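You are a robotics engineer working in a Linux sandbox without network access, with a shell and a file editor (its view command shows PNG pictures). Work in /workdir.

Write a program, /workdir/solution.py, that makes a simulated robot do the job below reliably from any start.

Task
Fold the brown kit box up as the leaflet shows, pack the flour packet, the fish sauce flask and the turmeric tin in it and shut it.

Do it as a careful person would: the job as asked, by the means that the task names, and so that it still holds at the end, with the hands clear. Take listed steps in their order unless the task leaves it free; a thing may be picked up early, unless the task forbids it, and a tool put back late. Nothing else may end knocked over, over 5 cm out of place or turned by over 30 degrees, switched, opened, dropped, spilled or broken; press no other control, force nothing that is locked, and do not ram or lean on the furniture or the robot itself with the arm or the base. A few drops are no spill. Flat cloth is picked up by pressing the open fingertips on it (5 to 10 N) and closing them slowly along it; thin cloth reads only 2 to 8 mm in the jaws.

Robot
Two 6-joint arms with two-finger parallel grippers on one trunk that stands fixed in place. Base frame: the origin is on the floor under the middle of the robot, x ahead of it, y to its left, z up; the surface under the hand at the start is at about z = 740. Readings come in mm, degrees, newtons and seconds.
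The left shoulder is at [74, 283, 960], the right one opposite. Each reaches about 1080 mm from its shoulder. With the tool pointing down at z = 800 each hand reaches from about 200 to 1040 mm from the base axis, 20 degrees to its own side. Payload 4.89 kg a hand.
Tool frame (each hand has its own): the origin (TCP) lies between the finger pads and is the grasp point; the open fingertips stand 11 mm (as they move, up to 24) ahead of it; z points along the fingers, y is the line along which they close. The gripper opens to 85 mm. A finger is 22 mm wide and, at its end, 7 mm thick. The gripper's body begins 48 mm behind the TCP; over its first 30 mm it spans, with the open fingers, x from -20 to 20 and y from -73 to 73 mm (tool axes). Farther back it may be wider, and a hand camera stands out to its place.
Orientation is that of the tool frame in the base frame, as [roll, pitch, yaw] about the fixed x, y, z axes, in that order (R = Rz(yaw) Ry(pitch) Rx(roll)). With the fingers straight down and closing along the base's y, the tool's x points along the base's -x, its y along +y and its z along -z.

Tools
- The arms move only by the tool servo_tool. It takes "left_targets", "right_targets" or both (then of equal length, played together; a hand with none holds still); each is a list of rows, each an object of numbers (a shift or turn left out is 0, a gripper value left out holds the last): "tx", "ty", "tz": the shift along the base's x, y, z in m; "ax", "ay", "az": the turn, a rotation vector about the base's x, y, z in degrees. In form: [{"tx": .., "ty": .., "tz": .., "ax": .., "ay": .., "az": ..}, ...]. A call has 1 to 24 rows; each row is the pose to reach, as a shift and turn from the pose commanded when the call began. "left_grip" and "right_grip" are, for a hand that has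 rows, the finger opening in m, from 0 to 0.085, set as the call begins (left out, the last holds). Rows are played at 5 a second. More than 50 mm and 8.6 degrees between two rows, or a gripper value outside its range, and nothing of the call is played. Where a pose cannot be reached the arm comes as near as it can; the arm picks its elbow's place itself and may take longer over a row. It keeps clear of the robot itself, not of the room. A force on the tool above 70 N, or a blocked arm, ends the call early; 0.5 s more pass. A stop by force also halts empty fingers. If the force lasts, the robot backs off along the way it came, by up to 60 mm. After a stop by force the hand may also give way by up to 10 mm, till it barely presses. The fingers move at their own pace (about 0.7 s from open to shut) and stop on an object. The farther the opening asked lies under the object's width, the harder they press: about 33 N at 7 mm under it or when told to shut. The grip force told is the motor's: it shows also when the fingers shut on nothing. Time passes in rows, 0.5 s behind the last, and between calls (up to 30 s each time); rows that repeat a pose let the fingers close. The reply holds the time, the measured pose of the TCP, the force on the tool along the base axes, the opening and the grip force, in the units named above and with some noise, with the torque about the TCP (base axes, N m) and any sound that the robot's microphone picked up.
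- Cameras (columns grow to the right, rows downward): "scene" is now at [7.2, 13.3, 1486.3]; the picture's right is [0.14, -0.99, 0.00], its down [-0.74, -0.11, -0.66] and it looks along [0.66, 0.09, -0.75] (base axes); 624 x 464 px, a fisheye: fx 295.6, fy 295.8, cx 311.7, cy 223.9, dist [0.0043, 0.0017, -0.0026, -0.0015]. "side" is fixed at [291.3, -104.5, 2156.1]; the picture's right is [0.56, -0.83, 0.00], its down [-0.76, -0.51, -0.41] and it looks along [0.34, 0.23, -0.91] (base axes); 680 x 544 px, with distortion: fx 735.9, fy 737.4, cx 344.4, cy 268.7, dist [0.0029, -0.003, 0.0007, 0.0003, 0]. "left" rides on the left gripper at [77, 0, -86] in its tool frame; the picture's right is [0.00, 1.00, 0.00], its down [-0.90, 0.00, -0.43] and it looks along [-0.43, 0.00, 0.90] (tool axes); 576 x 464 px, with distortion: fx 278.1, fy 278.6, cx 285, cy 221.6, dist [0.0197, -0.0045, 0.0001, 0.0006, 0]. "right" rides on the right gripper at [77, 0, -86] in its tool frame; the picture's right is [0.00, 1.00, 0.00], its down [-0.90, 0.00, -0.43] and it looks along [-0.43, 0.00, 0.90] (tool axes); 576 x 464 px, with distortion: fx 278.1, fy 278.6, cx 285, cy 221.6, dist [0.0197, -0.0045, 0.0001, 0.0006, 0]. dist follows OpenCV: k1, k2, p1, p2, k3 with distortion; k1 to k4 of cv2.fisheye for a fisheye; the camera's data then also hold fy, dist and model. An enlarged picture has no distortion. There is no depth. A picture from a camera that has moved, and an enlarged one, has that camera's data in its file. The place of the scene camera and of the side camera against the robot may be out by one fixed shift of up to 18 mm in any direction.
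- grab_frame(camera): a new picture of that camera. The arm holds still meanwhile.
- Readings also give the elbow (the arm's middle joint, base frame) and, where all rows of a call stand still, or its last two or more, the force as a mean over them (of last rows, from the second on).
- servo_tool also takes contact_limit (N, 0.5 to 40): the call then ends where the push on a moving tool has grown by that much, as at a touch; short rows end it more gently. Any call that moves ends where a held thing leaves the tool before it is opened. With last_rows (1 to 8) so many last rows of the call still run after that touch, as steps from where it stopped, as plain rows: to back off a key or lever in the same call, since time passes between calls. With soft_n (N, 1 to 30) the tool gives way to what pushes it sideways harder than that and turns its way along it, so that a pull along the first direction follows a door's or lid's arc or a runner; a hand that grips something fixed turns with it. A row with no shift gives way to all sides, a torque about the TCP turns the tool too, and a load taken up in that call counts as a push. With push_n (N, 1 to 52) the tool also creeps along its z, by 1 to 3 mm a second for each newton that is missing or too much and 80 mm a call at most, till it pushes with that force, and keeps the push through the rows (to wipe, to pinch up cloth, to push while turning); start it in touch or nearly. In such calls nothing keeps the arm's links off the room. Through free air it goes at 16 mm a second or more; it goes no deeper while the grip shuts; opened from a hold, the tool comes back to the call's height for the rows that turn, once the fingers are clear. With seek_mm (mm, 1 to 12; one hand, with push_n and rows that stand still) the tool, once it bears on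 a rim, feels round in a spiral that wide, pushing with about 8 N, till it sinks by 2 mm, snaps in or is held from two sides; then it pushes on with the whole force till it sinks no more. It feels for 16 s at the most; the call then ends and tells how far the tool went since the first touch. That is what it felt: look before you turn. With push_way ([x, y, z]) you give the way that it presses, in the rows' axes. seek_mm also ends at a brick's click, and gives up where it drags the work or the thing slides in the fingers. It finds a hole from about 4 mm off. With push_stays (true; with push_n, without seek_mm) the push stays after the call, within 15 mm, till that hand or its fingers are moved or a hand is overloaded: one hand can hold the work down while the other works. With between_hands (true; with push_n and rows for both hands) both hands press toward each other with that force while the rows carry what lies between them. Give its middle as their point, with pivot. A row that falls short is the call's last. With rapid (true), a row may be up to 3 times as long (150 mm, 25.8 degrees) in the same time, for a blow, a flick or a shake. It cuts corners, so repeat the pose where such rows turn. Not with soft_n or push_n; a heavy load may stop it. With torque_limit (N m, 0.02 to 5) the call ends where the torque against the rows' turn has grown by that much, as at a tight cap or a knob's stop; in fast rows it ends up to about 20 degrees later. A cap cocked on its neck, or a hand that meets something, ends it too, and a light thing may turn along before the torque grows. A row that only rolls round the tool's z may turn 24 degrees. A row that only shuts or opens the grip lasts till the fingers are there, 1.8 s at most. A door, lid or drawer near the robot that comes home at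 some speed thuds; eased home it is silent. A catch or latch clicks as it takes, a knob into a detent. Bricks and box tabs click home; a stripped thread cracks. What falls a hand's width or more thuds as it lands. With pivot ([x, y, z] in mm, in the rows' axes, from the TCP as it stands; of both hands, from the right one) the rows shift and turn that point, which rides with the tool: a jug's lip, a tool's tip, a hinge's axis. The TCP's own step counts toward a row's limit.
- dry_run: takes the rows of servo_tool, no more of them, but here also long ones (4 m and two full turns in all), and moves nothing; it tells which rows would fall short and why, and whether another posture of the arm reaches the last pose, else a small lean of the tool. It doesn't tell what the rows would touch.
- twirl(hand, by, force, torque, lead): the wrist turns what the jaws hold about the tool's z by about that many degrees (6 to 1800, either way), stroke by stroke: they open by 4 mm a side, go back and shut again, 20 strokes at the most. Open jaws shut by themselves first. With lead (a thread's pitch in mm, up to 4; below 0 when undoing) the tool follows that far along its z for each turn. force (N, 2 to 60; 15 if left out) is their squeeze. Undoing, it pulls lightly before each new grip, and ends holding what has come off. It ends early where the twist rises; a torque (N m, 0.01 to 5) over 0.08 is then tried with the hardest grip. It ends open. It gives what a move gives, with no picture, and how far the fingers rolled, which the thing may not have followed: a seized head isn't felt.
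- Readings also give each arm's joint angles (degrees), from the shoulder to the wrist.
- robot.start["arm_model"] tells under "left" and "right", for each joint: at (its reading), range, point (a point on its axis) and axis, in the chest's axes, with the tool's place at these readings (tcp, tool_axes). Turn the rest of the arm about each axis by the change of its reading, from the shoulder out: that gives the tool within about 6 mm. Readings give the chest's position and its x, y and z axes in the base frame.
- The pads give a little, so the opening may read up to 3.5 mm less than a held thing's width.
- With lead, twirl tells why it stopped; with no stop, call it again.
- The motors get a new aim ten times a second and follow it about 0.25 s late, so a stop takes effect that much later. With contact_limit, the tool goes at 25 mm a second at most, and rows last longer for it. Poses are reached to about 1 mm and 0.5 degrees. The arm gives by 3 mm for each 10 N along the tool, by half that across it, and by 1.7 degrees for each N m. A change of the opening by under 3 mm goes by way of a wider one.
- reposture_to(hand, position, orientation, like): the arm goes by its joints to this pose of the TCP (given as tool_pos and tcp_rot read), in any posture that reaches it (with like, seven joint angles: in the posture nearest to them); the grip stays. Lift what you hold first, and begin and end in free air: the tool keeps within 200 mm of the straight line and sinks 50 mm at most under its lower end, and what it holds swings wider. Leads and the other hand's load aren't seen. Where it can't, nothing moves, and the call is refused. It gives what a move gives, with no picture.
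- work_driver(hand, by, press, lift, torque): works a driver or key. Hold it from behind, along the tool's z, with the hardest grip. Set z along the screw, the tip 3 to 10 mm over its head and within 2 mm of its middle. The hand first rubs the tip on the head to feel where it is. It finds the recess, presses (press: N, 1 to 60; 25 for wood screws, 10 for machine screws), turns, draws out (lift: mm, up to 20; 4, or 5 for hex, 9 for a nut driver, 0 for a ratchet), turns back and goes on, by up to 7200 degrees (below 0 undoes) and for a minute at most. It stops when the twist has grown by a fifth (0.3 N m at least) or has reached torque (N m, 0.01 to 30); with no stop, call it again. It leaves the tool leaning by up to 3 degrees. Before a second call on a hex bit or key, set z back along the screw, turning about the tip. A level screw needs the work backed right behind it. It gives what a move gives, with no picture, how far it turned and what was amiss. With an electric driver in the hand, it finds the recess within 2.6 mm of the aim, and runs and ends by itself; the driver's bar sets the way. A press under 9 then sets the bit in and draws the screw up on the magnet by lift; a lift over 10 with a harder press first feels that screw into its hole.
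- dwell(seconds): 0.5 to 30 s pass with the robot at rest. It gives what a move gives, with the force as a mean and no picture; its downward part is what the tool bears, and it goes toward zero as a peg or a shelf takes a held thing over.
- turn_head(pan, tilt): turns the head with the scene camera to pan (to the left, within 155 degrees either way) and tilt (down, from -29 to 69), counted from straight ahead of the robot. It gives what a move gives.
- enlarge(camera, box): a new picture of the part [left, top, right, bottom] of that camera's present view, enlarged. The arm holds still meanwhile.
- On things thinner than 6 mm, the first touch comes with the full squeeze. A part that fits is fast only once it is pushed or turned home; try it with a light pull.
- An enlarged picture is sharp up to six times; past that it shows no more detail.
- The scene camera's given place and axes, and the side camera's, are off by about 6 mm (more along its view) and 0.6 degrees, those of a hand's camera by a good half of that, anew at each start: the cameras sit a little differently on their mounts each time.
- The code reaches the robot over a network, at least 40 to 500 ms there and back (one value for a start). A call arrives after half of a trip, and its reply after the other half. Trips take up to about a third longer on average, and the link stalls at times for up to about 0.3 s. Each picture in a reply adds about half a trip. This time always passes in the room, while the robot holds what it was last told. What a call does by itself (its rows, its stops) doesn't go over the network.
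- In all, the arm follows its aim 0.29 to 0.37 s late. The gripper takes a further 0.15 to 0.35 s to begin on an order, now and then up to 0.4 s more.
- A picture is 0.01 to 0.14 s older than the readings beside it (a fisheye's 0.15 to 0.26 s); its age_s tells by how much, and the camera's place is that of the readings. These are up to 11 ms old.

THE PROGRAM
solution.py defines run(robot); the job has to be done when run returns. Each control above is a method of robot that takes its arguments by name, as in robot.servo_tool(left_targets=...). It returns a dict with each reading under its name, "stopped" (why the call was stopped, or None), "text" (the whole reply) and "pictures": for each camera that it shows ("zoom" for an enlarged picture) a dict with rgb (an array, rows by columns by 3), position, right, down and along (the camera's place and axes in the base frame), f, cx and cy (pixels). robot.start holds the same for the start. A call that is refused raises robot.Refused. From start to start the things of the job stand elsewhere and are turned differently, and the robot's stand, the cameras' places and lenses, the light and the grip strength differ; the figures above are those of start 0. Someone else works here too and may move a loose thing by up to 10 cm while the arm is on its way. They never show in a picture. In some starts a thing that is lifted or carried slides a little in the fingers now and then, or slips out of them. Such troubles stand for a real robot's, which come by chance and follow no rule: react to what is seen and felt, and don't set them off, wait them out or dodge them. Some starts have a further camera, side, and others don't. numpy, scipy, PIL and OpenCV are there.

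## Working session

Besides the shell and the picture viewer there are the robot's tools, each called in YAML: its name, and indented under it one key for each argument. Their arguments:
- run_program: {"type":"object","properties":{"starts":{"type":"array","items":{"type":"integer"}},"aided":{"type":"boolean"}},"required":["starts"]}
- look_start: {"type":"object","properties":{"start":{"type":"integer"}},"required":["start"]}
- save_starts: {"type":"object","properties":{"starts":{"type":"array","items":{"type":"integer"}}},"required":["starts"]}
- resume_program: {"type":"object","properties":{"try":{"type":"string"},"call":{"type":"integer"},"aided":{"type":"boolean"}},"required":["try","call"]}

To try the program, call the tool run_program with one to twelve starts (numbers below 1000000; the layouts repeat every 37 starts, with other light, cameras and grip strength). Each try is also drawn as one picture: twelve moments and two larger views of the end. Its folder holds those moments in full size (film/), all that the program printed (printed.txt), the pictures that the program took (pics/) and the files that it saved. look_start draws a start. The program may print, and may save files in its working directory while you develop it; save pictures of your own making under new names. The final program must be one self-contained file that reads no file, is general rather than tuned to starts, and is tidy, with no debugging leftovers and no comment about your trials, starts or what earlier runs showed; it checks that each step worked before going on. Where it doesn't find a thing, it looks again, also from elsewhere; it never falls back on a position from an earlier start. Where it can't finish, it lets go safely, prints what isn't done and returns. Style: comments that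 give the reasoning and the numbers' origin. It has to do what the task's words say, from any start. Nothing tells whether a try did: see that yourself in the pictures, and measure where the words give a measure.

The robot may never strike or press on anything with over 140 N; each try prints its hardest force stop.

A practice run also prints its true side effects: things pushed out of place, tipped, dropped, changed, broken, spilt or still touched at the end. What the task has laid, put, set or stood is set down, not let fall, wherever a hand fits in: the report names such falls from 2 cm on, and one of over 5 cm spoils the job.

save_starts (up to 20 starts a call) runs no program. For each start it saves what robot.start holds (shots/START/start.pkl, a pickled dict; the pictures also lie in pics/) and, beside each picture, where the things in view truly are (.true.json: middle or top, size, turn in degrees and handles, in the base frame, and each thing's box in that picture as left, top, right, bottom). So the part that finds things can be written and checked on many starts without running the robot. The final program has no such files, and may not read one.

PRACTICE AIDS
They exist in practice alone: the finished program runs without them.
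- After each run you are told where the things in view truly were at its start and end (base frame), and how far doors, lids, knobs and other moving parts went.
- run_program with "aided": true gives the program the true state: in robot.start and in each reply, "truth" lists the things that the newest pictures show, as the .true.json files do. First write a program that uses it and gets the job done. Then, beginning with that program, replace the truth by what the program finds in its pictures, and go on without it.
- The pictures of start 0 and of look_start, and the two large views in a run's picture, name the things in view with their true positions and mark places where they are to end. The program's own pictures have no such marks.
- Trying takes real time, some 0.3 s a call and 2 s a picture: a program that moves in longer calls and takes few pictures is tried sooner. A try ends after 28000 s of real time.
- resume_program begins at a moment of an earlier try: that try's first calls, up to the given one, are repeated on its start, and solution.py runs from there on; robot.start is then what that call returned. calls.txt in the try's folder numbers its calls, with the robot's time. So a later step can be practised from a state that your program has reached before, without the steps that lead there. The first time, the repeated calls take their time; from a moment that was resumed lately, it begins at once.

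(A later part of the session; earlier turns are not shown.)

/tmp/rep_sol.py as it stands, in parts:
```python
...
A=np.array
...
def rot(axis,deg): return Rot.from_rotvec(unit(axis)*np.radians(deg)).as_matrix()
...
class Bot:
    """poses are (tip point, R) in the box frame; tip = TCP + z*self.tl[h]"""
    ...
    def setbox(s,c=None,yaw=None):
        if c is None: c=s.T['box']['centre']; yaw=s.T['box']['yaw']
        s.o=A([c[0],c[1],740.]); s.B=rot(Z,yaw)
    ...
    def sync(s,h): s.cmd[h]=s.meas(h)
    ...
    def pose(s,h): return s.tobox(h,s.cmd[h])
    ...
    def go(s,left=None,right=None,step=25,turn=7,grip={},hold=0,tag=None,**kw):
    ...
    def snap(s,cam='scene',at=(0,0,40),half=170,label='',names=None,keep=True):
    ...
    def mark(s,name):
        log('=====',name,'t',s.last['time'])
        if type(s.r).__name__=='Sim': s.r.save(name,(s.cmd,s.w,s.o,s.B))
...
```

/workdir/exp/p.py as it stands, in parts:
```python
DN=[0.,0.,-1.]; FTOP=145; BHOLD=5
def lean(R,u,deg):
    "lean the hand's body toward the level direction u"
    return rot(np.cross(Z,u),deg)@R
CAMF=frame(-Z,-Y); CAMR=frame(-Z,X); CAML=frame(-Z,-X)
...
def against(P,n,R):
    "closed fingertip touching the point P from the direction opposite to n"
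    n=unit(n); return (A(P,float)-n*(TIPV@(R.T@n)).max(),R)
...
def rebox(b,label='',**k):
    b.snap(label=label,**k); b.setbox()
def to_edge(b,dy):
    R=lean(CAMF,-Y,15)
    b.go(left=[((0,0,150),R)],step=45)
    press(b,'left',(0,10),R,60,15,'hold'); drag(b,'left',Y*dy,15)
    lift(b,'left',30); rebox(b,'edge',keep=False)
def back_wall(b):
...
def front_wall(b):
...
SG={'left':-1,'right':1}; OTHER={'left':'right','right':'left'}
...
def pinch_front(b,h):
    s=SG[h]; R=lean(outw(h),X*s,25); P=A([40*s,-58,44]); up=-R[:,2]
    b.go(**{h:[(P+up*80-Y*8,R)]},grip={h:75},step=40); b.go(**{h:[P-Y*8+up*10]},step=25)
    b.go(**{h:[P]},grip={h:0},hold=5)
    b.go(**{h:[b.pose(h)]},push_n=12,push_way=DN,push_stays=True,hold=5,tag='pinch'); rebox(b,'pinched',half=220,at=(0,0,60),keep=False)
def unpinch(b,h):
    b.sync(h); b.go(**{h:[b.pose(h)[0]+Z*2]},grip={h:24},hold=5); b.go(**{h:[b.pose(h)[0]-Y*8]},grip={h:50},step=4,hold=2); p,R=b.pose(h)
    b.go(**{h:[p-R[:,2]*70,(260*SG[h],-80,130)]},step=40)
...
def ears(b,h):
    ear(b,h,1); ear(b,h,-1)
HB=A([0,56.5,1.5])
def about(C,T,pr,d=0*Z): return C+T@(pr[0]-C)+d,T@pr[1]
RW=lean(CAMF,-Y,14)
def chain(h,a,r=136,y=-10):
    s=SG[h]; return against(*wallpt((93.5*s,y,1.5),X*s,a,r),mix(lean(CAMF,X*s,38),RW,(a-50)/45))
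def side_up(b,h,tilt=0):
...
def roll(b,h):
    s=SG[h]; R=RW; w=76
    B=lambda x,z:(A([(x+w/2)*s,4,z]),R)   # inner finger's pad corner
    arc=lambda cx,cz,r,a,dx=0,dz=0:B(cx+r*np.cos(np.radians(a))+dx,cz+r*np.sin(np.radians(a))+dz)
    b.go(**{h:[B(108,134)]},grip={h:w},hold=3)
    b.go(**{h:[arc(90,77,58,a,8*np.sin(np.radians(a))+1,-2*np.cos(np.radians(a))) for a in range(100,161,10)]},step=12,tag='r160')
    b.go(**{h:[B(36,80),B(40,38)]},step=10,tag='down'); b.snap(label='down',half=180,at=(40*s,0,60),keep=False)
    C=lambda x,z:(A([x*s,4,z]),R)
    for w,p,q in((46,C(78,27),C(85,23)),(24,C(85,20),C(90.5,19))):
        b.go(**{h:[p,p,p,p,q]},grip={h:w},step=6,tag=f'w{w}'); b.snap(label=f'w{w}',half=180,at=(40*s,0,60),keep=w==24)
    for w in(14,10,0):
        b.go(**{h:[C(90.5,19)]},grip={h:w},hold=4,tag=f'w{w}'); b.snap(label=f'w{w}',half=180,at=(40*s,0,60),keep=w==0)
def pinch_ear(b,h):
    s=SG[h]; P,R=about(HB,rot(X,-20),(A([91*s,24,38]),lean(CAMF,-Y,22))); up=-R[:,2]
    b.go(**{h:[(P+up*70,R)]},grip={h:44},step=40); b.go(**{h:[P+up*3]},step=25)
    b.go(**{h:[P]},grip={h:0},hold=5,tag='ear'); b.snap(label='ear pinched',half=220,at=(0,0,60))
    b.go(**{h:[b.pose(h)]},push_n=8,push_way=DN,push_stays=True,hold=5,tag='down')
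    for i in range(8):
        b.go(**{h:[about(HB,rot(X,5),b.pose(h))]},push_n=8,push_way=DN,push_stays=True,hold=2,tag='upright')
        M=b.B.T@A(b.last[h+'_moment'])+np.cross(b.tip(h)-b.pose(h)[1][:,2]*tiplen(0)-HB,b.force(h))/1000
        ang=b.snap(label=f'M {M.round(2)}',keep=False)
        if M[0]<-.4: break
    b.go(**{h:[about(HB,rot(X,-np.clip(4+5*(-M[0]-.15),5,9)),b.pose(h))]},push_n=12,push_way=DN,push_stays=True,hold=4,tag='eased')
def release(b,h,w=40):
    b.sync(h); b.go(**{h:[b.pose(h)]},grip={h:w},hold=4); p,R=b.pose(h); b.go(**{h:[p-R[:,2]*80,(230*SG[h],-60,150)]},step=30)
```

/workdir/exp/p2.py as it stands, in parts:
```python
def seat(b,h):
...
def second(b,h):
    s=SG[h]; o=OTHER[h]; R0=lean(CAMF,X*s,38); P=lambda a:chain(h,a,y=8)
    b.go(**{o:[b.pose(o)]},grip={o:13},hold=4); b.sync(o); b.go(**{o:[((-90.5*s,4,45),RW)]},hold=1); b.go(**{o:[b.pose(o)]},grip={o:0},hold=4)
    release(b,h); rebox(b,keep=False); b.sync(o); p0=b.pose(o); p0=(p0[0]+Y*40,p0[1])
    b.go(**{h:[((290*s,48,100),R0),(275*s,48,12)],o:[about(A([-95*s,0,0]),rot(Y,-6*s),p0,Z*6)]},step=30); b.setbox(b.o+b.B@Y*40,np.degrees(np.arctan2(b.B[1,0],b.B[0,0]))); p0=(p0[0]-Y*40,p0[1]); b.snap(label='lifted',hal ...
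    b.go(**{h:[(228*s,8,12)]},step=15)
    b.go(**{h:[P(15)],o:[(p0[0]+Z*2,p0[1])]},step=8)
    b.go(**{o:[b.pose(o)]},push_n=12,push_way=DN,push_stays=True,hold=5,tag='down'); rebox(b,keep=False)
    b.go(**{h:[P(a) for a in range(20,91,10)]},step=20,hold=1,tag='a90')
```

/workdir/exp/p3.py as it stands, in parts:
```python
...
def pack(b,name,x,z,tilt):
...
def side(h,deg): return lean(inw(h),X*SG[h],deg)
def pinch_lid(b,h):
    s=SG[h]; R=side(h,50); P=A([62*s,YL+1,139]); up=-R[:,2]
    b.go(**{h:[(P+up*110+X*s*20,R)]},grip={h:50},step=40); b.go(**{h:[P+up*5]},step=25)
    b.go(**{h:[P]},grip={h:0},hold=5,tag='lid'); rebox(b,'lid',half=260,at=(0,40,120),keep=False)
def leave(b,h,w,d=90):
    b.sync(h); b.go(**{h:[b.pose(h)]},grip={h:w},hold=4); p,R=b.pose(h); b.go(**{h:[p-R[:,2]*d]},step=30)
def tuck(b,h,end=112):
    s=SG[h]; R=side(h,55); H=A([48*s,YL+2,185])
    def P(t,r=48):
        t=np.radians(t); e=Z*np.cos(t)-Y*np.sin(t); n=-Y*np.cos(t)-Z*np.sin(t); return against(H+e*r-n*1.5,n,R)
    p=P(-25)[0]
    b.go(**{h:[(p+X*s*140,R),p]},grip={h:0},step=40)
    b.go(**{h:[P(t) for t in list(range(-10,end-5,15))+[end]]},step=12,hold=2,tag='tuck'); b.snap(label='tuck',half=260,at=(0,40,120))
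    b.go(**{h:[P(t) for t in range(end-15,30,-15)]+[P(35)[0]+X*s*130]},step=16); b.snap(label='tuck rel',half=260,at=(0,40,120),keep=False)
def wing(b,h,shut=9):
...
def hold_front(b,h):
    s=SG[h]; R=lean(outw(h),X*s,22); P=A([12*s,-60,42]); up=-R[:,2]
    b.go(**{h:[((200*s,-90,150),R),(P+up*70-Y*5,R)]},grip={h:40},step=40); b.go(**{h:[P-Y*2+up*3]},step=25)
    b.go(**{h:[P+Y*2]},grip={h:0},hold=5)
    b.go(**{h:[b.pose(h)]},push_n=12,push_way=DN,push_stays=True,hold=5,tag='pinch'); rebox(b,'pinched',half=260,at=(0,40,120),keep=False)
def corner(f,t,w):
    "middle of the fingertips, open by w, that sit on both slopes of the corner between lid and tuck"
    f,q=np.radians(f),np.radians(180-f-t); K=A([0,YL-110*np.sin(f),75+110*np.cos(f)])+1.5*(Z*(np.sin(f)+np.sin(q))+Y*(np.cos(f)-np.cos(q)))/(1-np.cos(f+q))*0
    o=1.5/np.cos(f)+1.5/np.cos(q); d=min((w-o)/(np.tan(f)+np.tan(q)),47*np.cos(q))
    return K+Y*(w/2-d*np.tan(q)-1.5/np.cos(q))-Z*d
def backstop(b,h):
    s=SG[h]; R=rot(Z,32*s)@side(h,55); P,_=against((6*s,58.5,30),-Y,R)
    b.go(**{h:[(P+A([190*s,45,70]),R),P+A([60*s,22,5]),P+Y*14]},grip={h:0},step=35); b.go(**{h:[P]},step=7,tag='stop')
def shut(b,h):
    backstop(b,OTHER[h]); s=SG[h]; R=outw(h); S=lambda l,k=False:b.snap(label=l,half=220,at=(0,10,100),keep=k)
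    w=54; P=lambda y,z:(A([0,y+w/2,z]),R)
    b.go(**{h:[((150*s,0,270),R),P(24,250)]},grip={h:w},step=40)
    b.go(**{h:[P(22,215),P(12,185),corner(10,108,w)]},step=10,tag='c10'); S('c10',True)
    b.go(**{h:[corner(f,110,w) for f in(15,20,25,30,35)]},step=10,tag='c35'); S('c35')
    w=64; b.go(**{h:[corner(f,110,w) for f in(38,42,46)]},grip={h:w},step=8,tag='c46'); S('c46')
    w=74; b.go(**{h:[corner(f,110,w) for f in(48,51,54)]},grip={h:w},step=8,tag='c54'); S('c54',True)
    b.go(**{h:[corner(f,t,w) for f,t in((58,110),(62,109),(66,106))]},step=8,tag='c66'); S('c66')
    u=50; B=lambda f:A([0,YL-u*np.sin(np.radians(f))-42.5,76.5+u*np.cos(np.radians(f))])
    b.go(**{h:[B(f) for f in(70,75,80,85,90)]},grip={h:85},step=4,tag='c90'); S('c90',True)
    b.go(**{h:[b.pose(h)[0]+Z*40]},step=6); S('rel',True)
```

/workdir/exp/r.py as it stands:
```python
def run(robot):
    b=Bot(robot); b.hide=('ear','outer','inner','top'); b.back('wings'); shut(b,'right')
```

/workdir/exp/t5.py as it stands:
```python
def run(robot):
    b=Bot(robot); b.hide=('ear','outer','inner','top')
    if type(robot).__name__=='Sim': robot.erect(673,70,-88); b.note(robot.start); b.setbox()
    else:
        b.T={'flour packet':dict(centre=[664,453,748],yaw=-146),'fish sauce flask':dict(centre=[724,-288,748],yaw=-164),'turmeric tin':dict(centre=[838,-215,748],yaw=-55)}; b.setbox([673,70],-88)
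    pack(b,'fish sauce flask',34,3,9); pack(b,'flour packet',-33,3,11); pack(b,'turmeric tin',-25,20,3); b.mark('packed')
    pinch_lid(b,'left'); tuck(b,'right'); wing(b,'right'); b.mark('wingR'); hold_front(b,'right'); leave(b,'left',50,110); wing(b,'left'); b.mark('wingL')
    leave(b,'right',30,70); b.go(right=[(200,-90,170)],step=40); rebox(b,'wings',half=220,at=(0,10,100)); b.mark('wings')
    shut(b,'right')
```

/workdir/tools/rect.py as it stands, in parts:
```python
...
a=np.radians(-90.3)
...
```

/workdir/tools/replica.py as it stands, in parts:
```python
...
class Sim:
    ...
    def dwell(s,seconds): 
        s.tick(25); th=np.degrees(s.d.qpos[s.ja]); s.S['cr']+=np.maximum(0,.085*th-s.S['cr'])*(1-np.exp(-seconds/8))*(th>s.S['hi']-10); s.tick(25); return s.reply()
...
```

View /tmp/rep/sheet0.jpg

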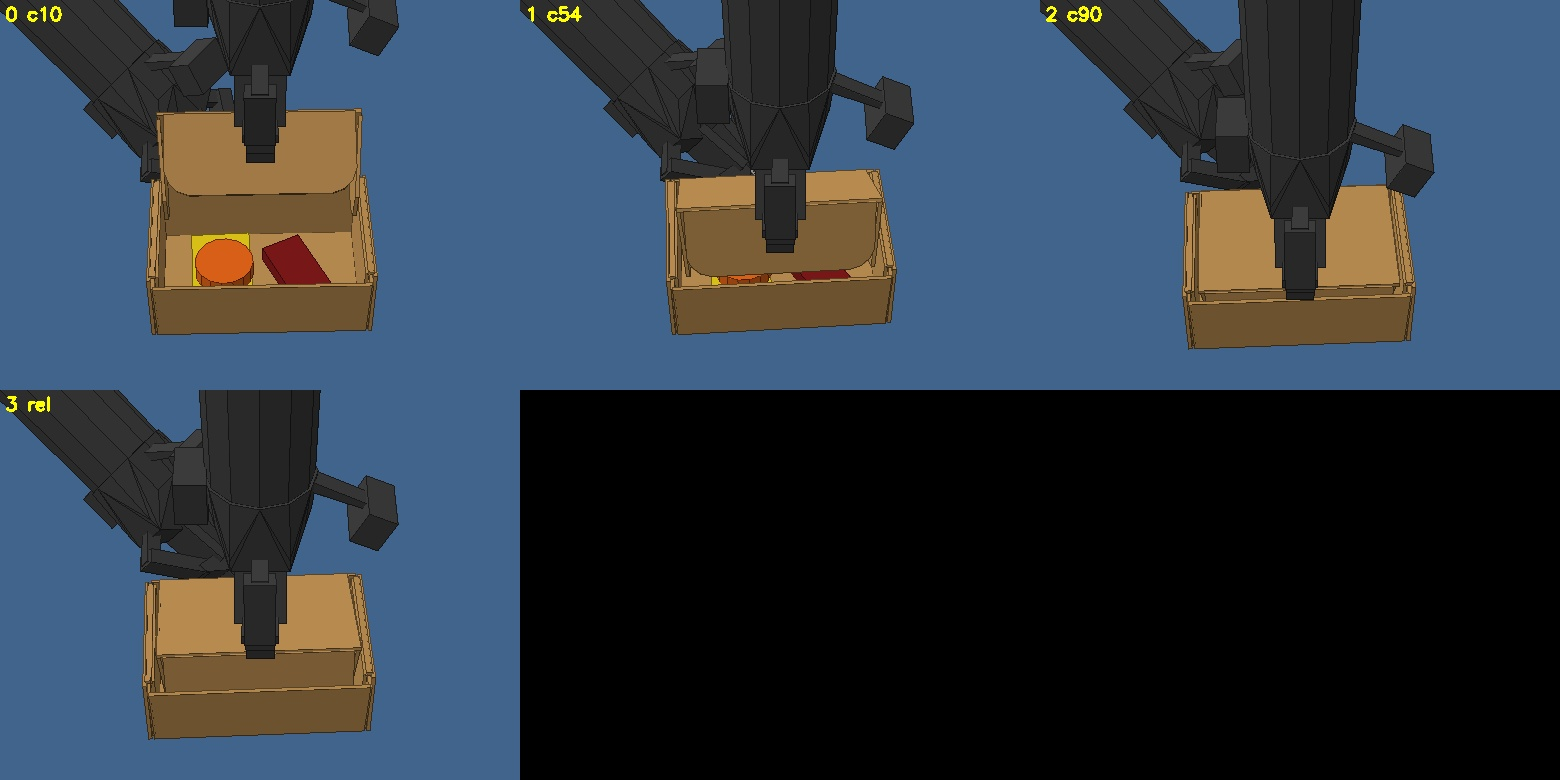

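```bash
cd /workdir; python3 - <<'E'
s=open('exp/p3.py').read()
s=s.replace("R=rot(Z,32*s)@side(h,55); P,_=against((6*s,58.5,30)","R=rot(Z,48*s)@side(h,58); P,_=against((0,58.5,32)")
s=s.replace("P+A([190*s,45,70]),R),P+A([60*s,22,5])","P+A([190*s,45,70]),R),P+A([60*s,25,5])")
s=s.replace("""    b.go(**{h:[corner(f,t,w) for f,t in((58,110),(62,109),(66,106))]},step=8,tag='c66'); S('c66')""","""    b.go(**{h:[corner(f,t,w) for f,t in((58,110),(61,108))]},step=8,tag='c61'); S('c61')""")
s=s.replace("for f in(70,75,80,85,90)]","for f in(64,68,72,76,80,85,90)]")
s=s.replace("S('c90',True)\n","S('c90',True)\n    b.go(**{h:[b.pose(h)[0]+Z*25]},step=4); S('rel1')\n    b.go(**{h:[(A([0,-35,120]),R)]},grip={h:0},hold=2); b.go(**{h:[(0,-35,80)]},step=6); b.go(**{h:[(0,-35,62)]},step=2,contact_limit=12,tag='press'); S('press'); b.r.dwell(seconds=20); S('held')\n")
open('exp/p3.py','w').write(s)
E
./rep exp/p.py exp/p2.py exp/p3.py exp/r.py | cut -c1-200; ./mk exp/p.py exp/p2.py exp/p3.py exp/t5.py
```

```text
replica 64 calls 145 s; real 10 peak 46
   >>  ['IK left [-9. 82.  2. 31. 61. 21.] 8']
   >>  ['  ~ Lback/back_wall:1']
stop t 121.1 l tip[-0.1 66.6 31.9] err[-0.1  0.1 -0.1] F[-0.   0.7  0.3] w-0.1
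c10 t 126.1 r tip[ -0.1  21.  160.5] err[-0.1 -0.2 -0.8] F[-0.3 -0.6  4. ] w54.1
  snap 0 c10 bwall=90.6 fwall=83.0 llwing=94.2 lid=13.7 rlwing=94.3 tuck=108.5 box ([678.8, 71.0, 741.5], -87.7, 0.1)
   >>  ['  ~ Lback/back_wall:2']
c35 t 127.7 r tip[ -0.1  -5.5 128.3] err[-0.1 -0.4 -0.8] F[-0.3 -2.3  3.4] w54.4
  snap 1 c35 bwall=89.7 fwall=83.0 llwing=94.1 lid=37.7 rlwing=94.2 tuck=109.6 box ([679.5, 71.2, 741.5], -87.7, 0.0)
   >>  ['  ~ Lback/back_wall:3']
c46 t 129.1 r tip[ -0.1  -9.3 109.9] err[-0.1 -0.4 -0.9] F[-0.2 -2.9  2.7] w64.5
  snap 1 c46 bwall=89.6 fwall=83.0 llwing=94.1 lid=49.1 rlwing=94.2 tuck=109.0 box ([679.5, 71.2, 741.6], -87.7, 0.1)
   >>  ['  ~ Lback/back_wall:3']
c54 t 130.5 r tip[-0.1 -8.  96.7] err[-0.1 -0.4 -0.9] F[-0.2 -3.2  2.3] w74.6
  snap 1 c54 bwall=89.4 fwall=83.0 llwing=94.1 lid=56.5 rlwing=94.2 tuck=108.8 box ([679.5, 71.2, 741.6], -87.7, 0.1)
   >>  ['  ~ Lback/back_wall:2']
c61 t 131.5 r tip[-0.  -9.7 93.8] err[-0.  -0.2  0.2] F[ 0.  -2.5 13. ] w74.9
  snap 2 c61 bwall=89.6 fwall=83.0 llwing=94.1 lid=59.7 rlwing=94.2 tuck=107.2 box ([679.5, 71.2, 741.5], -87.7, 0.1)
c90 t 134.7 r tip[ -0.1 -34.7  77.2] err[-0.1 -0.2  0.7] F[-0.1 -0.6  6.1] w84.8
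  snap 2 c90 bwall=90.8 fwall=85.4 llwing=94.1 lid=84.4 rlwing=94.2 tuck=43.7 box ([670.7, 71.0, 739.4], -88.0, 0.6)
  snap 3 rel1 bwall=89.6 fwall=83.0 llwing=94.1 lid=65.8 rlwing=94.2 tuck=68.3 box ([668.1, 71.0, 741.6], -87.9, 0.1)
   >>  ['  ~ Lback/back_wall:5']
   >>  ['  ~ Lback/back_wall:1']
   >> touch ['  ~ Lback/back_wall:2']
press t 141.8 r tip[ -0.1 -35.2  67.3] err[0. 0. 0.] F[-0.2  0.3 13.8] w0.0
  snap 3 press bwall=89.8 fwall=78.8 llwing=94.2 lid=95.9 rlwing=94.3 tuck=-38.9 box ([679.7, 70.4, 741.4], -87.9, 0.1)
  snap 3 held bwall=88.6 fwall=79.8 llwing=94.1 lid=96.5 rlwing=94.2 tuck=-35.6 box ([679.2, 70.6, 741.4], -88.0, 0.1)
  snap 3 rel bwall=89.9 fwall=83.0 llwing=94.1 lid=72.4 rlwing=94.2 tuck=49.1 box ([679.0, 70.7, 741.6], -88.0, 0.1)
IK call 51 left [ 2. 81. 14. 47. 54. 27.] 9
IK call 51 left [ 4. 81. 14. 48. 52. 29.] 8
IK call 52 left [ 4. 91. -6. 37. 52. 29.] 1
IK call 52 left [  4.  95. -13.  33.  52.  29.] 0
mock ok 64 calls 143 s
```

resume_program:
  try: "022_start0"
  call: 189
  aided: true

```text
start 0: the program crashed; ended at 360 s after 8 calls; force stops 6, the hardest at 102 N; side effects: none; picture: runs/023_start0/film.png
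truly, at the start (base frame, mm): brown kit box middle [691.0, 68.0, 741.0], turned -90.0 degrees; flour packet middle [664.0, 453.0, 748.0], turned -146.0 degrees; brown kit box inside top [695.0, 68.0, 743.0], turned -90.0 degrees; fish sauce flask middle [724.0, -288.0, 748.0], turned -164.0 degrees; turmeric tin middle [838.0, -215.0, 748.0], turned -55.0 degrees; brown kit box left inner wall middle [692.0, 277.0, 741.0], turned to 0.0 degrees (shut 90.0, open 0.0); brown kit box right front ear middle [599.0, -47.0, 741.0], turned to -0.0 degrees (shut 90.0, open 0.0); brown kit box left wall top middle [692.0, 238.0, 741.0], turned to 0.0 degrees (shut 90.0, open 0.0); brown kit box right inner wall middle [690.0, -141.0, 741.0], turned to 0.0 degrees (shut 90.0, open 0.0); brown kit box left front ear middle [600.0, 184.0, 741.0], turned to -0.0 degrees (shut 90.0, open 0.0); brown kit box right wall top middle [691.0, -102.0, 741.0], turned to 0.0 degrees (shut 90.0, open 0.0); brown kit box left outer wall middle [691.0, 198.0, 741.0], turned to -0.0 degrees (shut 90.0, open 0.0); brown kit box right outer wall middle [691.0, -62.0, 741.0], turned to -0.0 degrees (shut 90.0, open 0.0); brown kit box front wall middle [598.0, 69.0, 741.0], turned to -0.0 degrees (shut 90.0, open 0.0); brown kit box left back ear middle [783.0, 183.0, 741.0], turned to 0.0 degrees (shut 90.0, open 0.0); brown kit box right back ear middle [782.0, -47.0, 741.0], turned to 0.0 degrees (shut 90.0, open 0.0)
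truly, at the end (base frame, mm): brown kit box middle [572.0, -25.0, 798.0], turned -75.0 degrees; flour packet middle [664.0, 453.0, 748.0], turned -146.0 degrees; brown kit box inside top [574.0, -25.0, 794.0], turned -75.0 degrees; fish sauce flask middle [724.0, -288.0, 748.0], turned -164.0 degrees; turmeric tin middle [838.0, -215.0, 748.0], turned -55.0 degrees; brown kit box left front ear middle [583.0, 73.0, 836.0], turned to 84.7 degrees (shut 90.0, open 0.0); brown kit box front wall middle [602.0, -18.0, 861.0], turned to 83.2 degrees (shut 90.0, open 0.0); brown kit box left inner wall middle [618.0, 93.0, 804.0], turned to 70.7 degrees (shut 90.0, open 0.0); brown kit box left wall top middle [597.0, 123.0, 803.0], turned to 41.5 degrees (shut 90.0, open 0.0); brown kit box left outer wall middle [571.0, 94.0, 800.0], turned to 52.2 degrees (shut 90.0, open 0.0); brown kit box right front ear middle [629.0, -104.0, 836.0], turned to 89.5 degrees (shut 90.0, open 0.0); brown kit box right wall top middle [666.0, -94.0, 804.0], turned to 81.3 degrees (shut 90.0, open 0.0); brown kit box right inner wall middle [631.0, -100.0, 801.0], turned to 98.1 degrees (shut 90.0, open 0.0); brown kit box right outer wall middle [631.0, -107.0, 801.0], turned to 89.6 degrees (shut 90.0, open 0.0); brown kit box lid middle [700.0, 8.0, 742.0], turned to -0.0 degrees (shut 90.0, open 0.0); brown kit box left lid wing middle [673.0, 113.0, 742.0], turned to 0.1 degrees (shut 90.0, open 0.0)
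truly, parts that move: brown kit box left inner wall turns from 90 (shut) to 0 (open) degrees: 0 at the start, 0 to 120.2 on the way, 70.7 at the end; brown kit box right front ear turns from 90 (shut) to 0 (open) degrees: -0 at the start, -0 to 90 on the way, 89.5 at the end; brown kit box left wall top turns from 90 (shut) to 0 (open) degrees: 0 at the start, 0 to 76.1 on the way, 41.5 at the end; brown kit box right inner wall turns from 90 (shut) to 0 (open) degrees: 0 at the start, 0 to 110 on the way, 98.1 at the end; brown kit box left front ear turns from 90 (shut) to 0 (open) degrees: -0 at the start, -0 to 90 on the way, 84.7 at the end; brown kit box right wall top turns from 90 (shut) to 0 (open) degrees: 0 at the start, 0 to 86.4 on the way, 81.3 at the end; brown kit box left outer wall turns from 90 (shut) to 0 (open) degrees: -0 at the start, -0 to 90.4 on the way, 52.2 at the end; brown kit box right outer wall turns from 90 (shut) to 0 (open) degrees: -0 at the start, -0 to 90.3 on the way, 89.6 at the end
Traceback (most recent call last):
  File "solution.py", line 325, in run
    pack(b,'fish sauce flask',34,3,9); pack(b,'flour packet',-33,3,11); pack(b,'turmeric tin',-25,20,3); b.mark('packed')
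    ~~~~^^^^^^^^^^^^^^^^^^^^^^^^^^^^^
  File "solution.py", line 263, in pack
    b.go(**{h:[((230*SG[h],-15,115),RW),(P+up*110,R),P+up*6]},step=30,tag='over')
    ~~~~^^^^^^^^^^^^^^^^^^^^^^^^^^^^^^^^^^^^^^^^^^^^^^^^^^^^^^^^^^^^^^^^^^^^^^^^^
  File "solution.py", line 86, in go
    if np.linalg.norm(s.tip(h)-s.pose(h)[0])>20: s.show('OFF'); s.snap(label='OFF',half=400); raise RuntimeError('off')
                                                                                              ^^^^^^^^^^^^^^^^^^^^^^^^^
RuntimeError: off
```

```bash
cd /workdir; ./last | cut -c1-300
```

```text
/workdir/runs/023_start0
   >> stopped in row 4 (left hand): the force on the tool passed its limit at 102 N (the readings are from after the stop); the commanded pose is now the measured one 
   >> stopped in row 8 (left hand): the force on the tool passed its limit at 77 N (the readings are from after the stop); the commanded pose is now the measured one 
   >> stopped in row 4 (left hand): the force on the tool passed its limit at 83 N (the readings are from after the stop); the commanded pose is now the measured one 
grasp t 354.2 r tip[184.9  -5.6  96.3] err[0. 0. 0.] F[-25.8  -5.9   6. ] w44.3
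   >> stopped in row 4 (left hand): the force on the tool passed its limit at 85 N (the readings are from after the stop); the commanded pose is now the measured one 
weight [-3.2, 11.94, 1.39]
   >>  ['right hand out of reach, approached as far as the arm can: row 9 (row 9: the arm would meet the other arm; short by 30.0 mm and 1.0 degrees)']
over t 359.7 r tip[ 77.4  -1.  117.4] err[ 44.4  -5.  100.7] F[-0.6  0.2  0.1] w26.5
OFF t 359.7 l tip[-18.6 -36.6 118. ] err[76.6  0.5 -3.7] F[ 0.1 -0.3 -0.5] w71.5 r tip[ 77.4  -1.  117.4] err[ 44.4  -5.  100.7] F[-0.6  0.2  0.1] w26.5
  snap 0 OFF fwall=83.2 box ([572.0, -25.0, 798.0], -75.0, 85)
```

View /workdir/runs/023_start0/film.png

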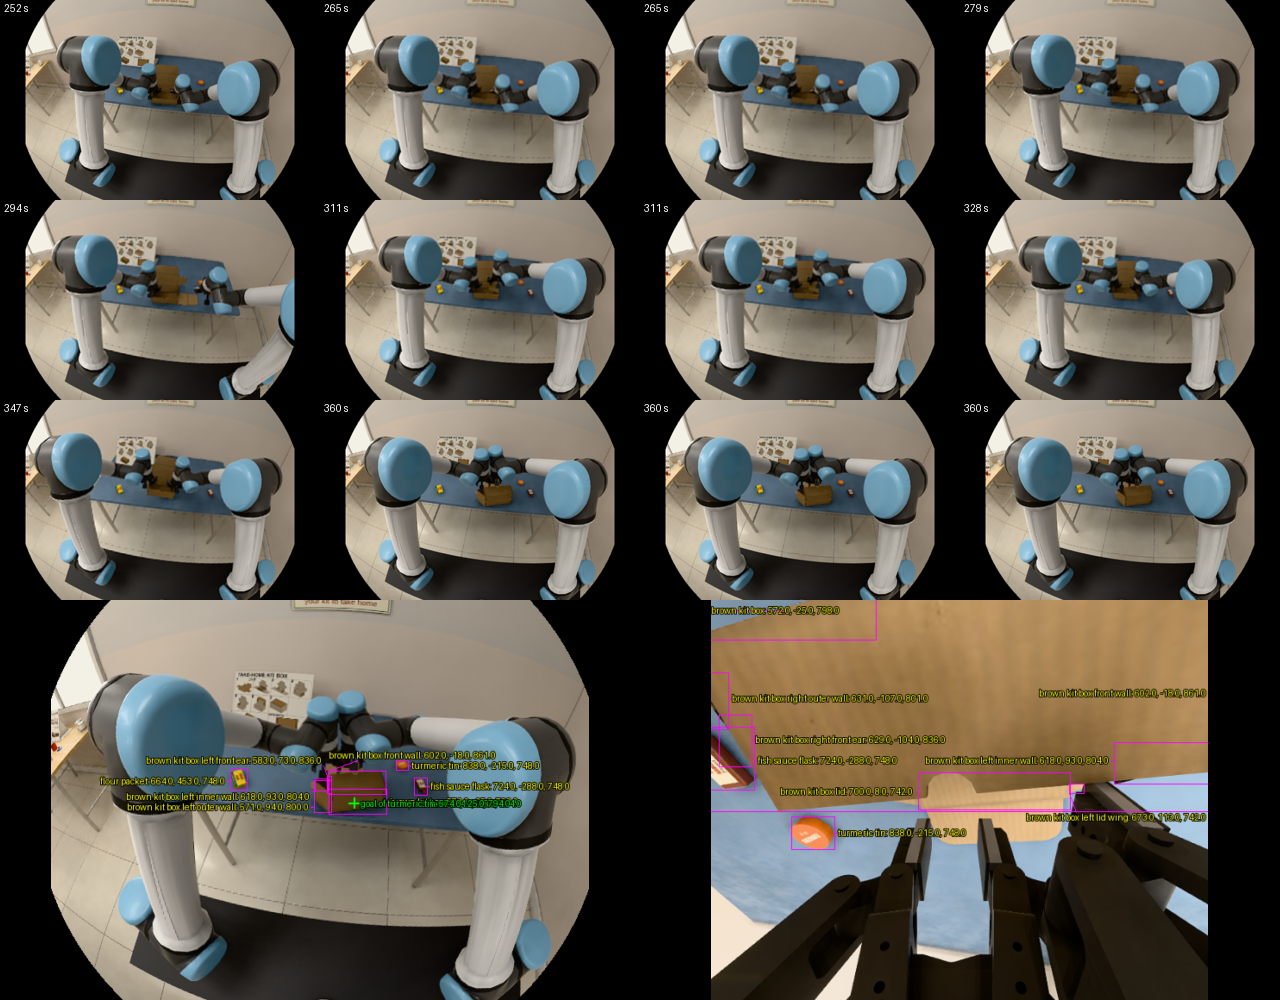

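```bash
cd /workdir; python3 - <<'E'
s=open('exp/p3.py').read()
s=s.replace("R=rot(Z,48*s)@side(h,58); P,_=against((0,58.5,32)","R=rot(Z,42*s)@side(h,55); P,_=against((8*s,58.5,32)")
s=s.replace("P+A([190*s,45,70]),R),P+A([60*s,25,5])","P+A([170*s,10,70]),R),P+A([100*s,18,10]),P+A([40*s,18,0])")
open('exp/p3.py','w').write(s)
s=open('exp/p2.py').read()
s=s.replace("Y*40","Y*20").replace(",48,",",28,").replace("_X_","")
s=s.replace("o:[about(A([-95*s,0,0]),rot(Y,-6*s),p0,Z*6)]},step=30)","o:[about(A([-95*s,0,0]),rot(Y,-6*s),p0,Z*6)]},grip={h:0},step=30)")
s+='''def press_top(b,h):
    s=SG[h]; b.go(**{h:[b.pose(h)]},grip={h:20},hold=3); b.sync(h); b.go(**{h:[((90*s,4,90),RW)]},step=20)
    b.go(**{h:[(88.5*s,0,84)]},grip={h:0},hold=3); b.go(**{h:[(88.5*s,0,70)]},step=2,contact_limit=5)
    b.go(**{h:[b.pose(h)]},push_n=40,push_way=DN,hold=18,tag='top'); b.snap(label='top',half=150,at=(60*s,0,50),keep=False)
    b.sync(h); b.go(**{h:[b.pose(h)[0]+Z*25]},step=10); b.sync(h); b.snap(label='top rel',half=150,at=(60*s,0,50),keep=False)
'''
open('exp/p2.py','w').write(s)
s=open('exp/p.py').read()
i=s.index("    for i in range(8):\n        b.go(**{h:[about(HB,rot(X,5)"); j=s.index("def release")
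s=s[:i]+"""    a=b.snap(label='ear',keep=False); a=a.get('back wall',63)
    b.go(**{h:[about(HB,rot(X,(88-a)*k/5),b.pose(h)) for k in range(1,6)]},push_n=10,push_way=DN,push_stays=True,hold=4,tag='upright')
"""+s[j:]
s=s.replace("lean(CAMF,-Y,22))); up=-R[:,2]","lean(CAMF,-Y,19))); up=-R[:,2]")
s=s.replace("for w in(14,10,0):","for w in(12,0):")
open('exp/p.py','w').write(s)
E
cat > exp/t6.py <<'E'
def run(robot):
    b=Bot(robot)
    b.setbox(); to_edge(b,-70); back_wall(b); b.mark('back'); front_wall(b); b.mark('front')
    pinch_front(b,'left'); ears(b,'right'); unpinch(b,'left'); rebox(b,keep=False); b.mark('earsR')
    pinch_front(b,'right'); ears(b,'left'); b.mark('ears'); side_up(b,'left',8); b.mark('side')
    b.go(left=[chain('left',a) for a in range(80,29,-10)],step=25)
    unpinch(b,'right'); rebox(b,keep=False); b.mark('unp'); pinch_ear(b,'right'); rebox(b,keep=False); b.mark('prop')
    b.go(left=[chain('left',a,y=8) for a in range(30,91,10)],step=20,hold=1,tag='a90')
    roll(b,'left'); seat(b,'left'); second(b,'right'); roll(b,'right'); seat(b,'right'); b.mark('tray')
    press_top(b,'right'); b.go(right=[(230,-60,150)],step=40); press_top(b,'left'); b.go(left=[(-230,-60,150)],step=40); rebox(b,'tray',half=200,at=(0,0,80))
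    b.hide=('ear','outer','inner','top')
    pack(b,'fish sauce flask',34,3,9); pack(b,'flour packet',-33,3,11); pack(b,'turmeric tin',-25,20,3); b.mark('packed')
    pinch_lid(b,'left'); tuck(b,'right'); wing(b,'right'); b.mark('wingR'); hold_front(b,'right'); leave(b,'left',50,110); wing(b,'left'); b.mark('wingL')
    leave(b,'right',30,70); b.go(right=[(200,-90,170)],step=40); rebox(b,'wings',half=220,at=(0,10,100)); b.mark('wings')
    shut(b,'right')
E
./mk exp/p.py exp/p2.py exp/p3.py exp/t6.py
```

```text
IK call 14 right [ 6. 81.  1. 64. 36. 69.] 13
IK call 14 right [ 6. 79.  1. 60. 38. 65.] 13
IK call 14 right [ 7. 79. -1. 56. 39. 62.] 11
IK call 14 right [ 7. 76.  2. 55. 41. 59.] 9
mock ok 213 calls 458 s
```

run_program:
  starts: [0,37]
  aided: true

```text
start 0: the program crashed; ended at 449 s after 222 calls; force stops 0; side effects: kit lid is still touched; kit left dust is still touched; picture: runs/024_start0/film.png
truly, at the start (base frame, mm): brown kit box middle [691.0, 68.0, 741.0], turned -90.0 degrees; flour packet middle [664.0, 453.0, 748.0], turned -146.0 degrees; brown kit box inside top [695.0, 68.0, 743.0], turned -90.0 degrees; fish sauce flask middle [724.0, -288.0, 748.0], turned -164.0 degrees; turmeric tin middle [838.0, -215.0, 748.0], turned -55.0 degrees; brown kit box left inner wall middle [692.0, 277.0, 741.0], turned to 0.0 degrees (shut 90.0, open 0.0); brown kit box right front ear middle [599.0, -47.0, 741.0], turned to -0.0 degrees (shut 90.0, open 0.0); brown kit box left wall top middle [692.0, 238.0, 741.0], turned to 0.0 degrees (shut 90.0, open 0.0); brown kit box right inner wall middle [690.0, -141.0, 741.0], turned to 0.0 degrees (shut 90.0, open 0.0); brown kit box left front ear middle [600.0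, 184.0, 741.0], turned to -0.0 degrees (shut 90.0, open 0.0); brown kit box right wall top middle [691.0, -102.0, 741.0], turned to 0.0 degrees (shut 90.0, open 0.0); brown kit box left outer wall middle [691.0, 198.0, 741.0], turned to -0.0 degrees (shut 90.0, open 0.0); brown kit box right outer wall middle [691.0, -62.0, 741.0], turned to -0.0 degrees (shut 90.0, open 0.0); brown kit box front wall middle [598.0, 69.0, 741.0], turned to -0.0 degrees (shut 90.0, open 0.0); brown kit box left back ear middle [783.0, 183.0, 741.0], turned to 0.0 degrees (shut 90.0, open 0.0); brown kit box right back ear middle [782.0, -47.0, 741.0], turned to 0.0 degrees (shut 90.0, open 0.0)
truly, at the end (base frame, mm): brown kit box middle [652.0, 71.0, 741.0], turned -91.0 degrees; flour packet middle [654.0, 103.0, 751.0], turned 179.0 degrees; brown kit box inside top [656.0, 71.0, 743.0], turned -91.0 degrees; fish sauce flask middle [653.0, 35.0, 751.0], turned 180.0 degrees; turmeric tin middle [656.0, 95.0, 768.0], turned -55.0 degrees; brown kit box left lid wing middle [715.0, 179.0, 869.0], turned to 0.2 degrees (shut 90.0, open 0.0); brown kit box lid middle [713.0, 70.0, 869.0], turned to 3.0 degrees (shut 90.0, open 0.0); brown kit box tuck flap middle [686.0, 70.0, 943.0], turned to 55.8 degrees (shut 90.0, open 0.0); brown kit box left wall top middle [654.0, 161.0, 814.0], turned to 93.1 degrees (shut 90.0, open 0.0); brown kit box left back ear middle [687.0, 160.0, 778.0], turned to 89.5 degrees (shut 90.0, open 0.0); brown kit box left inner wall middle [654.0, 157.0, 778.0], turned to 86.4 degrees (shut 90.0, open 0.0); brown kit box left outer wall middle [654.0, 164.0, 778.0], turned to 89.6 degrees (shut 90.0, open 0.0); brown kit box back wall middle [711.0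, 70.0, 778.0], turned to 86.9 degrees (shut 90.0, open 0.0); brown kit box right lid wing middle [684.0, -10.0, 869.0], turned to 94.1 degrees (shut 90.0, open 0.0); brown kit box right wall top middle [650.0, -19.0, 814.0], turned to 93.0 degrees (shut 90.0, open 0.0); brown kit box left front ear middle [620.0, 162.0, 779.0], turned to 89.5 degrees (shut 90.0, open 0.0)
truly, parts that move: brown kit box left inner wall turns from 90 (shut) to 0 (open) degrees: 0 at the start, -0.1 to 109.5 on the way, 86.4 at the end; brown kit box right front ear turns from 90 (shut) to 0 (open) degrees: -0 at the start, -11.7 to 166.2 on the way, 89.5 at the end; brown kit box left wall top turns from 90 (shut) to 0 (open) degrees: 0 at the start, -0.1 to 94.1 on the way, 93.1 at the end; brown kit box right inner wall turns from 90 (shut) to 0 (open) degrees: 0 at the start, 0 to 110.1 on the way, 86.4 at the end; brown kit box left front ear turns from 90 (shut) to 0 (open) degrees: -0 at the start, -11.7 to 166.6 on the way, 89.5 at the end; brown kit box right wall top turns from 90 (shut) to 0 (open) degrees: 0 at the start, -0.1 to 94.9 on the way, 93 at the end; brown kit box left outer wall turns from 90 (shut) to 0 (open) degrees: -0 at the start, -0.2 to 90.3 on the way, 89.6 at the end; brown kit box right outer wall turns from 90 (shut) to 0 (open) degrees: -0 at the start, -0.1 to 90.4 on the way, 89.6 at the end
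Traceback (most recent call last):
  File "solution.py", line 333, in run
    pinch_lid(b,'left'); tuck(b,'right'); wing(b,'right'); b.mark('wingR'); hold_front(b,'right'); leave(b,'left',50,110); wing(b,'left'); b.mark('wingL')
                                                                            ~~~~~~~~~~^^^^^^^^^^^
  File "solution.py", line 296, in hold_front
    b.go(**{h:[((200*s,-90,150),R),(P+up*70-Y*5,R)]},grip={h:40},step=40); b.go(**{h:[P-Y*2+up*3]},step=25)
    ~~~~^^^^^^^^^^^^^^^^^^^^^^^^^^^^^^^^^^^^^^^^^^^^^^^^^^^^^^^^^^^^^^^^^
  File "solution.py", line 86, in go
    if np.linalg.norm(s.tip(h)-s.pose(h)[0])>20: s.show('OFF'); s.snap(label='OFF',half=400); raise RuntimeError('off')
                                                                                              ^^^^^^^^^^^^^^^^^^^^^^^^^
RuntimeError: off

start 37: the program crashed; ended at 344 s after 158 calls; force stops 0; side effects: kit left side is still touched; kit left inner is still touched; picture: runs/024_start37/film.png
truly, at the start (base frame, mm): brown kit box middle [691.0, 69.0, 741.0], turned -90.0 degrees; flour packet middle [664.0, 454.0, 748.0], turned -146.0 degrees; brown kit box inside top [695.0, 69.0, 743.0], turned -90.0 degrees; fish sauce flask middle [725.0, -288.0, 748.0], turned -164.0 degrees; turmeric tin middle [838.0, -214.0, 748.0], turned -55.0 degrees; brown kit box right inner wall middle [690.0, -141.0, 741.0], turned to 0.0 degrees (shut 90.0, open 0.0); brown kit box left front ear middle [600.0, 184.0, 741.0], turned to -0.0 degrees (shut 90.0, open 0.0); brown kit box left inner wall middle [692.0, 278.0, 741.0], turned to 0.0 degrees (shut 90.0, open 0.0); brown kit box left wall top middle [691.0, 238.0, 741.0], turned to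 0.0 degrees (shut 90.0, open 0.0); brown kit box right wall top middle [691.0, -101.0, 741.0], turned to 0.0 degrees (shut 90.0, open 0.0); brown kit box left outer wall middle [691.0, 199.0, 741.0], turned to -0.0 degrees (shut 90.0, open 0.0); brown kit box right outer wall middle [691.0, -61.0, 741.0], turned to -0.0 degrees (shut 90.0, open 0.0); brown kit box right front ear middle [599.0, -46.0, 741.0], turned to -0.0 degrees (shut 90.0, open 0.0); brown kit box front wall middle [598.0, 69.0, 741.0], turned to -0.0 degrees (shut 90.0, open 0.0); brown kit box left back ear middle [783.0, 184.0, 741.0], turned to 0.0 degrees (shut 90.0, open 0.0); brown kit box right back ear middle [782.0, -47.0, 741.0], turned to 0.0 degrees (shut 90.0, open 0.0)
truly, at the end (base frame, mm): brown kit box middle [649.0, 68.0, 741.0], turned -91.0 degrees; flour packet middle [664.0, 454.0, 748.0], turned -146.0 degrees; brown kit box inside top [653.0, 68.0, 743.0], turned -91.0 degrees; fish sauce flask middle [725.0, -288.0, 748.0], turned -164.0 degrees; turmeric tin middle [838.0, -214.0, 748.0], turned -55.0 degrees; brown kit box left wall top middle [651.0, 158.0, 815.0], turned to 82.9 degrees (shut 90.0, open 0.0); brown kit box left inner wall middle [651.0, 155.0, 779.0], turned to 97.5 degrees (shut 90.0, open 0.0); brown kit box left outer wall middle [651.0, 162.0, 778.0], turned to 90.0 degrees (shut 90.0, open 0.0); brown kit box right wall top middle [647.0, -22.0, 814.0], turned to 93.2 degrees (shut 90.0, open 0.0); brown kit box left back ear middle [683.0, 158.0, 777.0], turned to 89.6 degrees (shut 90.0, open 0.0); brown kit box left front ear middle [616.0, 159.0, 779.0], turned to 89.6 degrees (shut 90.0, open 0.0); brown kit box right inner wall middle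 [647.0, -18.0, 778.0], turned to 86.2 degrees (shut 90.0, open 0.0); brown kit box right outer wall middle [647.0, -25.0, 778.0], turned to 89.6 degrees (shut 90.0, open 0.0); brown kit box right lid wing middle [705.0, -42.0, 869.0], turned to 1.1 degrees (shut 90.0, open 0.0); brown kit box right front ear middle [612.0, -21.0, 779.0], turned to 89.5 degrees (shut 90.0, open 0.0); brown kit box right back ear middle [679.0, -22.0, 777.0], turned to 89.5 degrees (shut 90.0, open 0.0)
truly, parts that move: brown kit box right inner wall turns from 90 (shut) to 0 (open) degrees: 0 at the start, 0 to 110.4 on the way, 86.2 at the end; brown kit box left front ear turns from 90 (shut) to 0 (open) degrees: -0 at the start, -11.6 to 167.5 on the way, 89.6 at the end; brown kit box left inner wall turns from 90 (shut) to 0 (open) degrees: 0 at the start, -0.1 to 110.1 on the way, 97.5 at the end; brown kit box left wall top turns from 90 (shut) to 0 (open) degrees: 0 at the start, -0.1 to 93.1 on the way, 82.9 at the end; brown kit box right wall top turns from 90 (shut) to 0 (open) degrees: 0 at the start, -0.1 to 93.7 on the way, 93.2 at the end; brown kit box left outer wall turns from 90 (shut) to 0 (open) degrees: -0 at the start, -0.1 to 90.3 on the way, 90 at the end; brown kit box right outer wall turns from 90 (shut) to 0 (open) degrees: -0 at the start, -0.1 to 90.3 on the way, 89.6 at the end; brown kit box right front ear turns from 90 (shut) to 0 (open) degrees: -0 at the start, -11.6 to 168.2 on the way, 89.5 at the end
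Traceback (most recent call last):
  File "solution.py", line 330, in run
    press_top(b,'right'); b.go(right=[(230,-60,150)],step=40); press_top(b,'left'); b.go(left=[(-230,-60,150)],step=40); rebox(b,'tray',half=200,at=(0,0,80))
    ~~~~~~~~~^^^^^^^^^^^
  File "solution.py", line 255, in press_top
    b.sync(h); b.go(**{h:[b.pose(h)[0]+Z*25]},step=10); b.sync(h); b.snap(label='top rel',half=150,at=(60*s,0,50),keep=False)
               ~~~~^^^^^^^^^^^^^^^^^^^^^^^^^^^^^^^^^^^
  File "solution.py", line 86, in go
    if np.linalg.norm(s.tip(h)-s.pose(h)[0])>20: s.show('OFF'); s.snap(label='OFF',half=400); raise RuntimeError('off')
                                                                                              ^^^^^^^^^^^^^^^^^^^^^^^^^
RuntimeError: off
```

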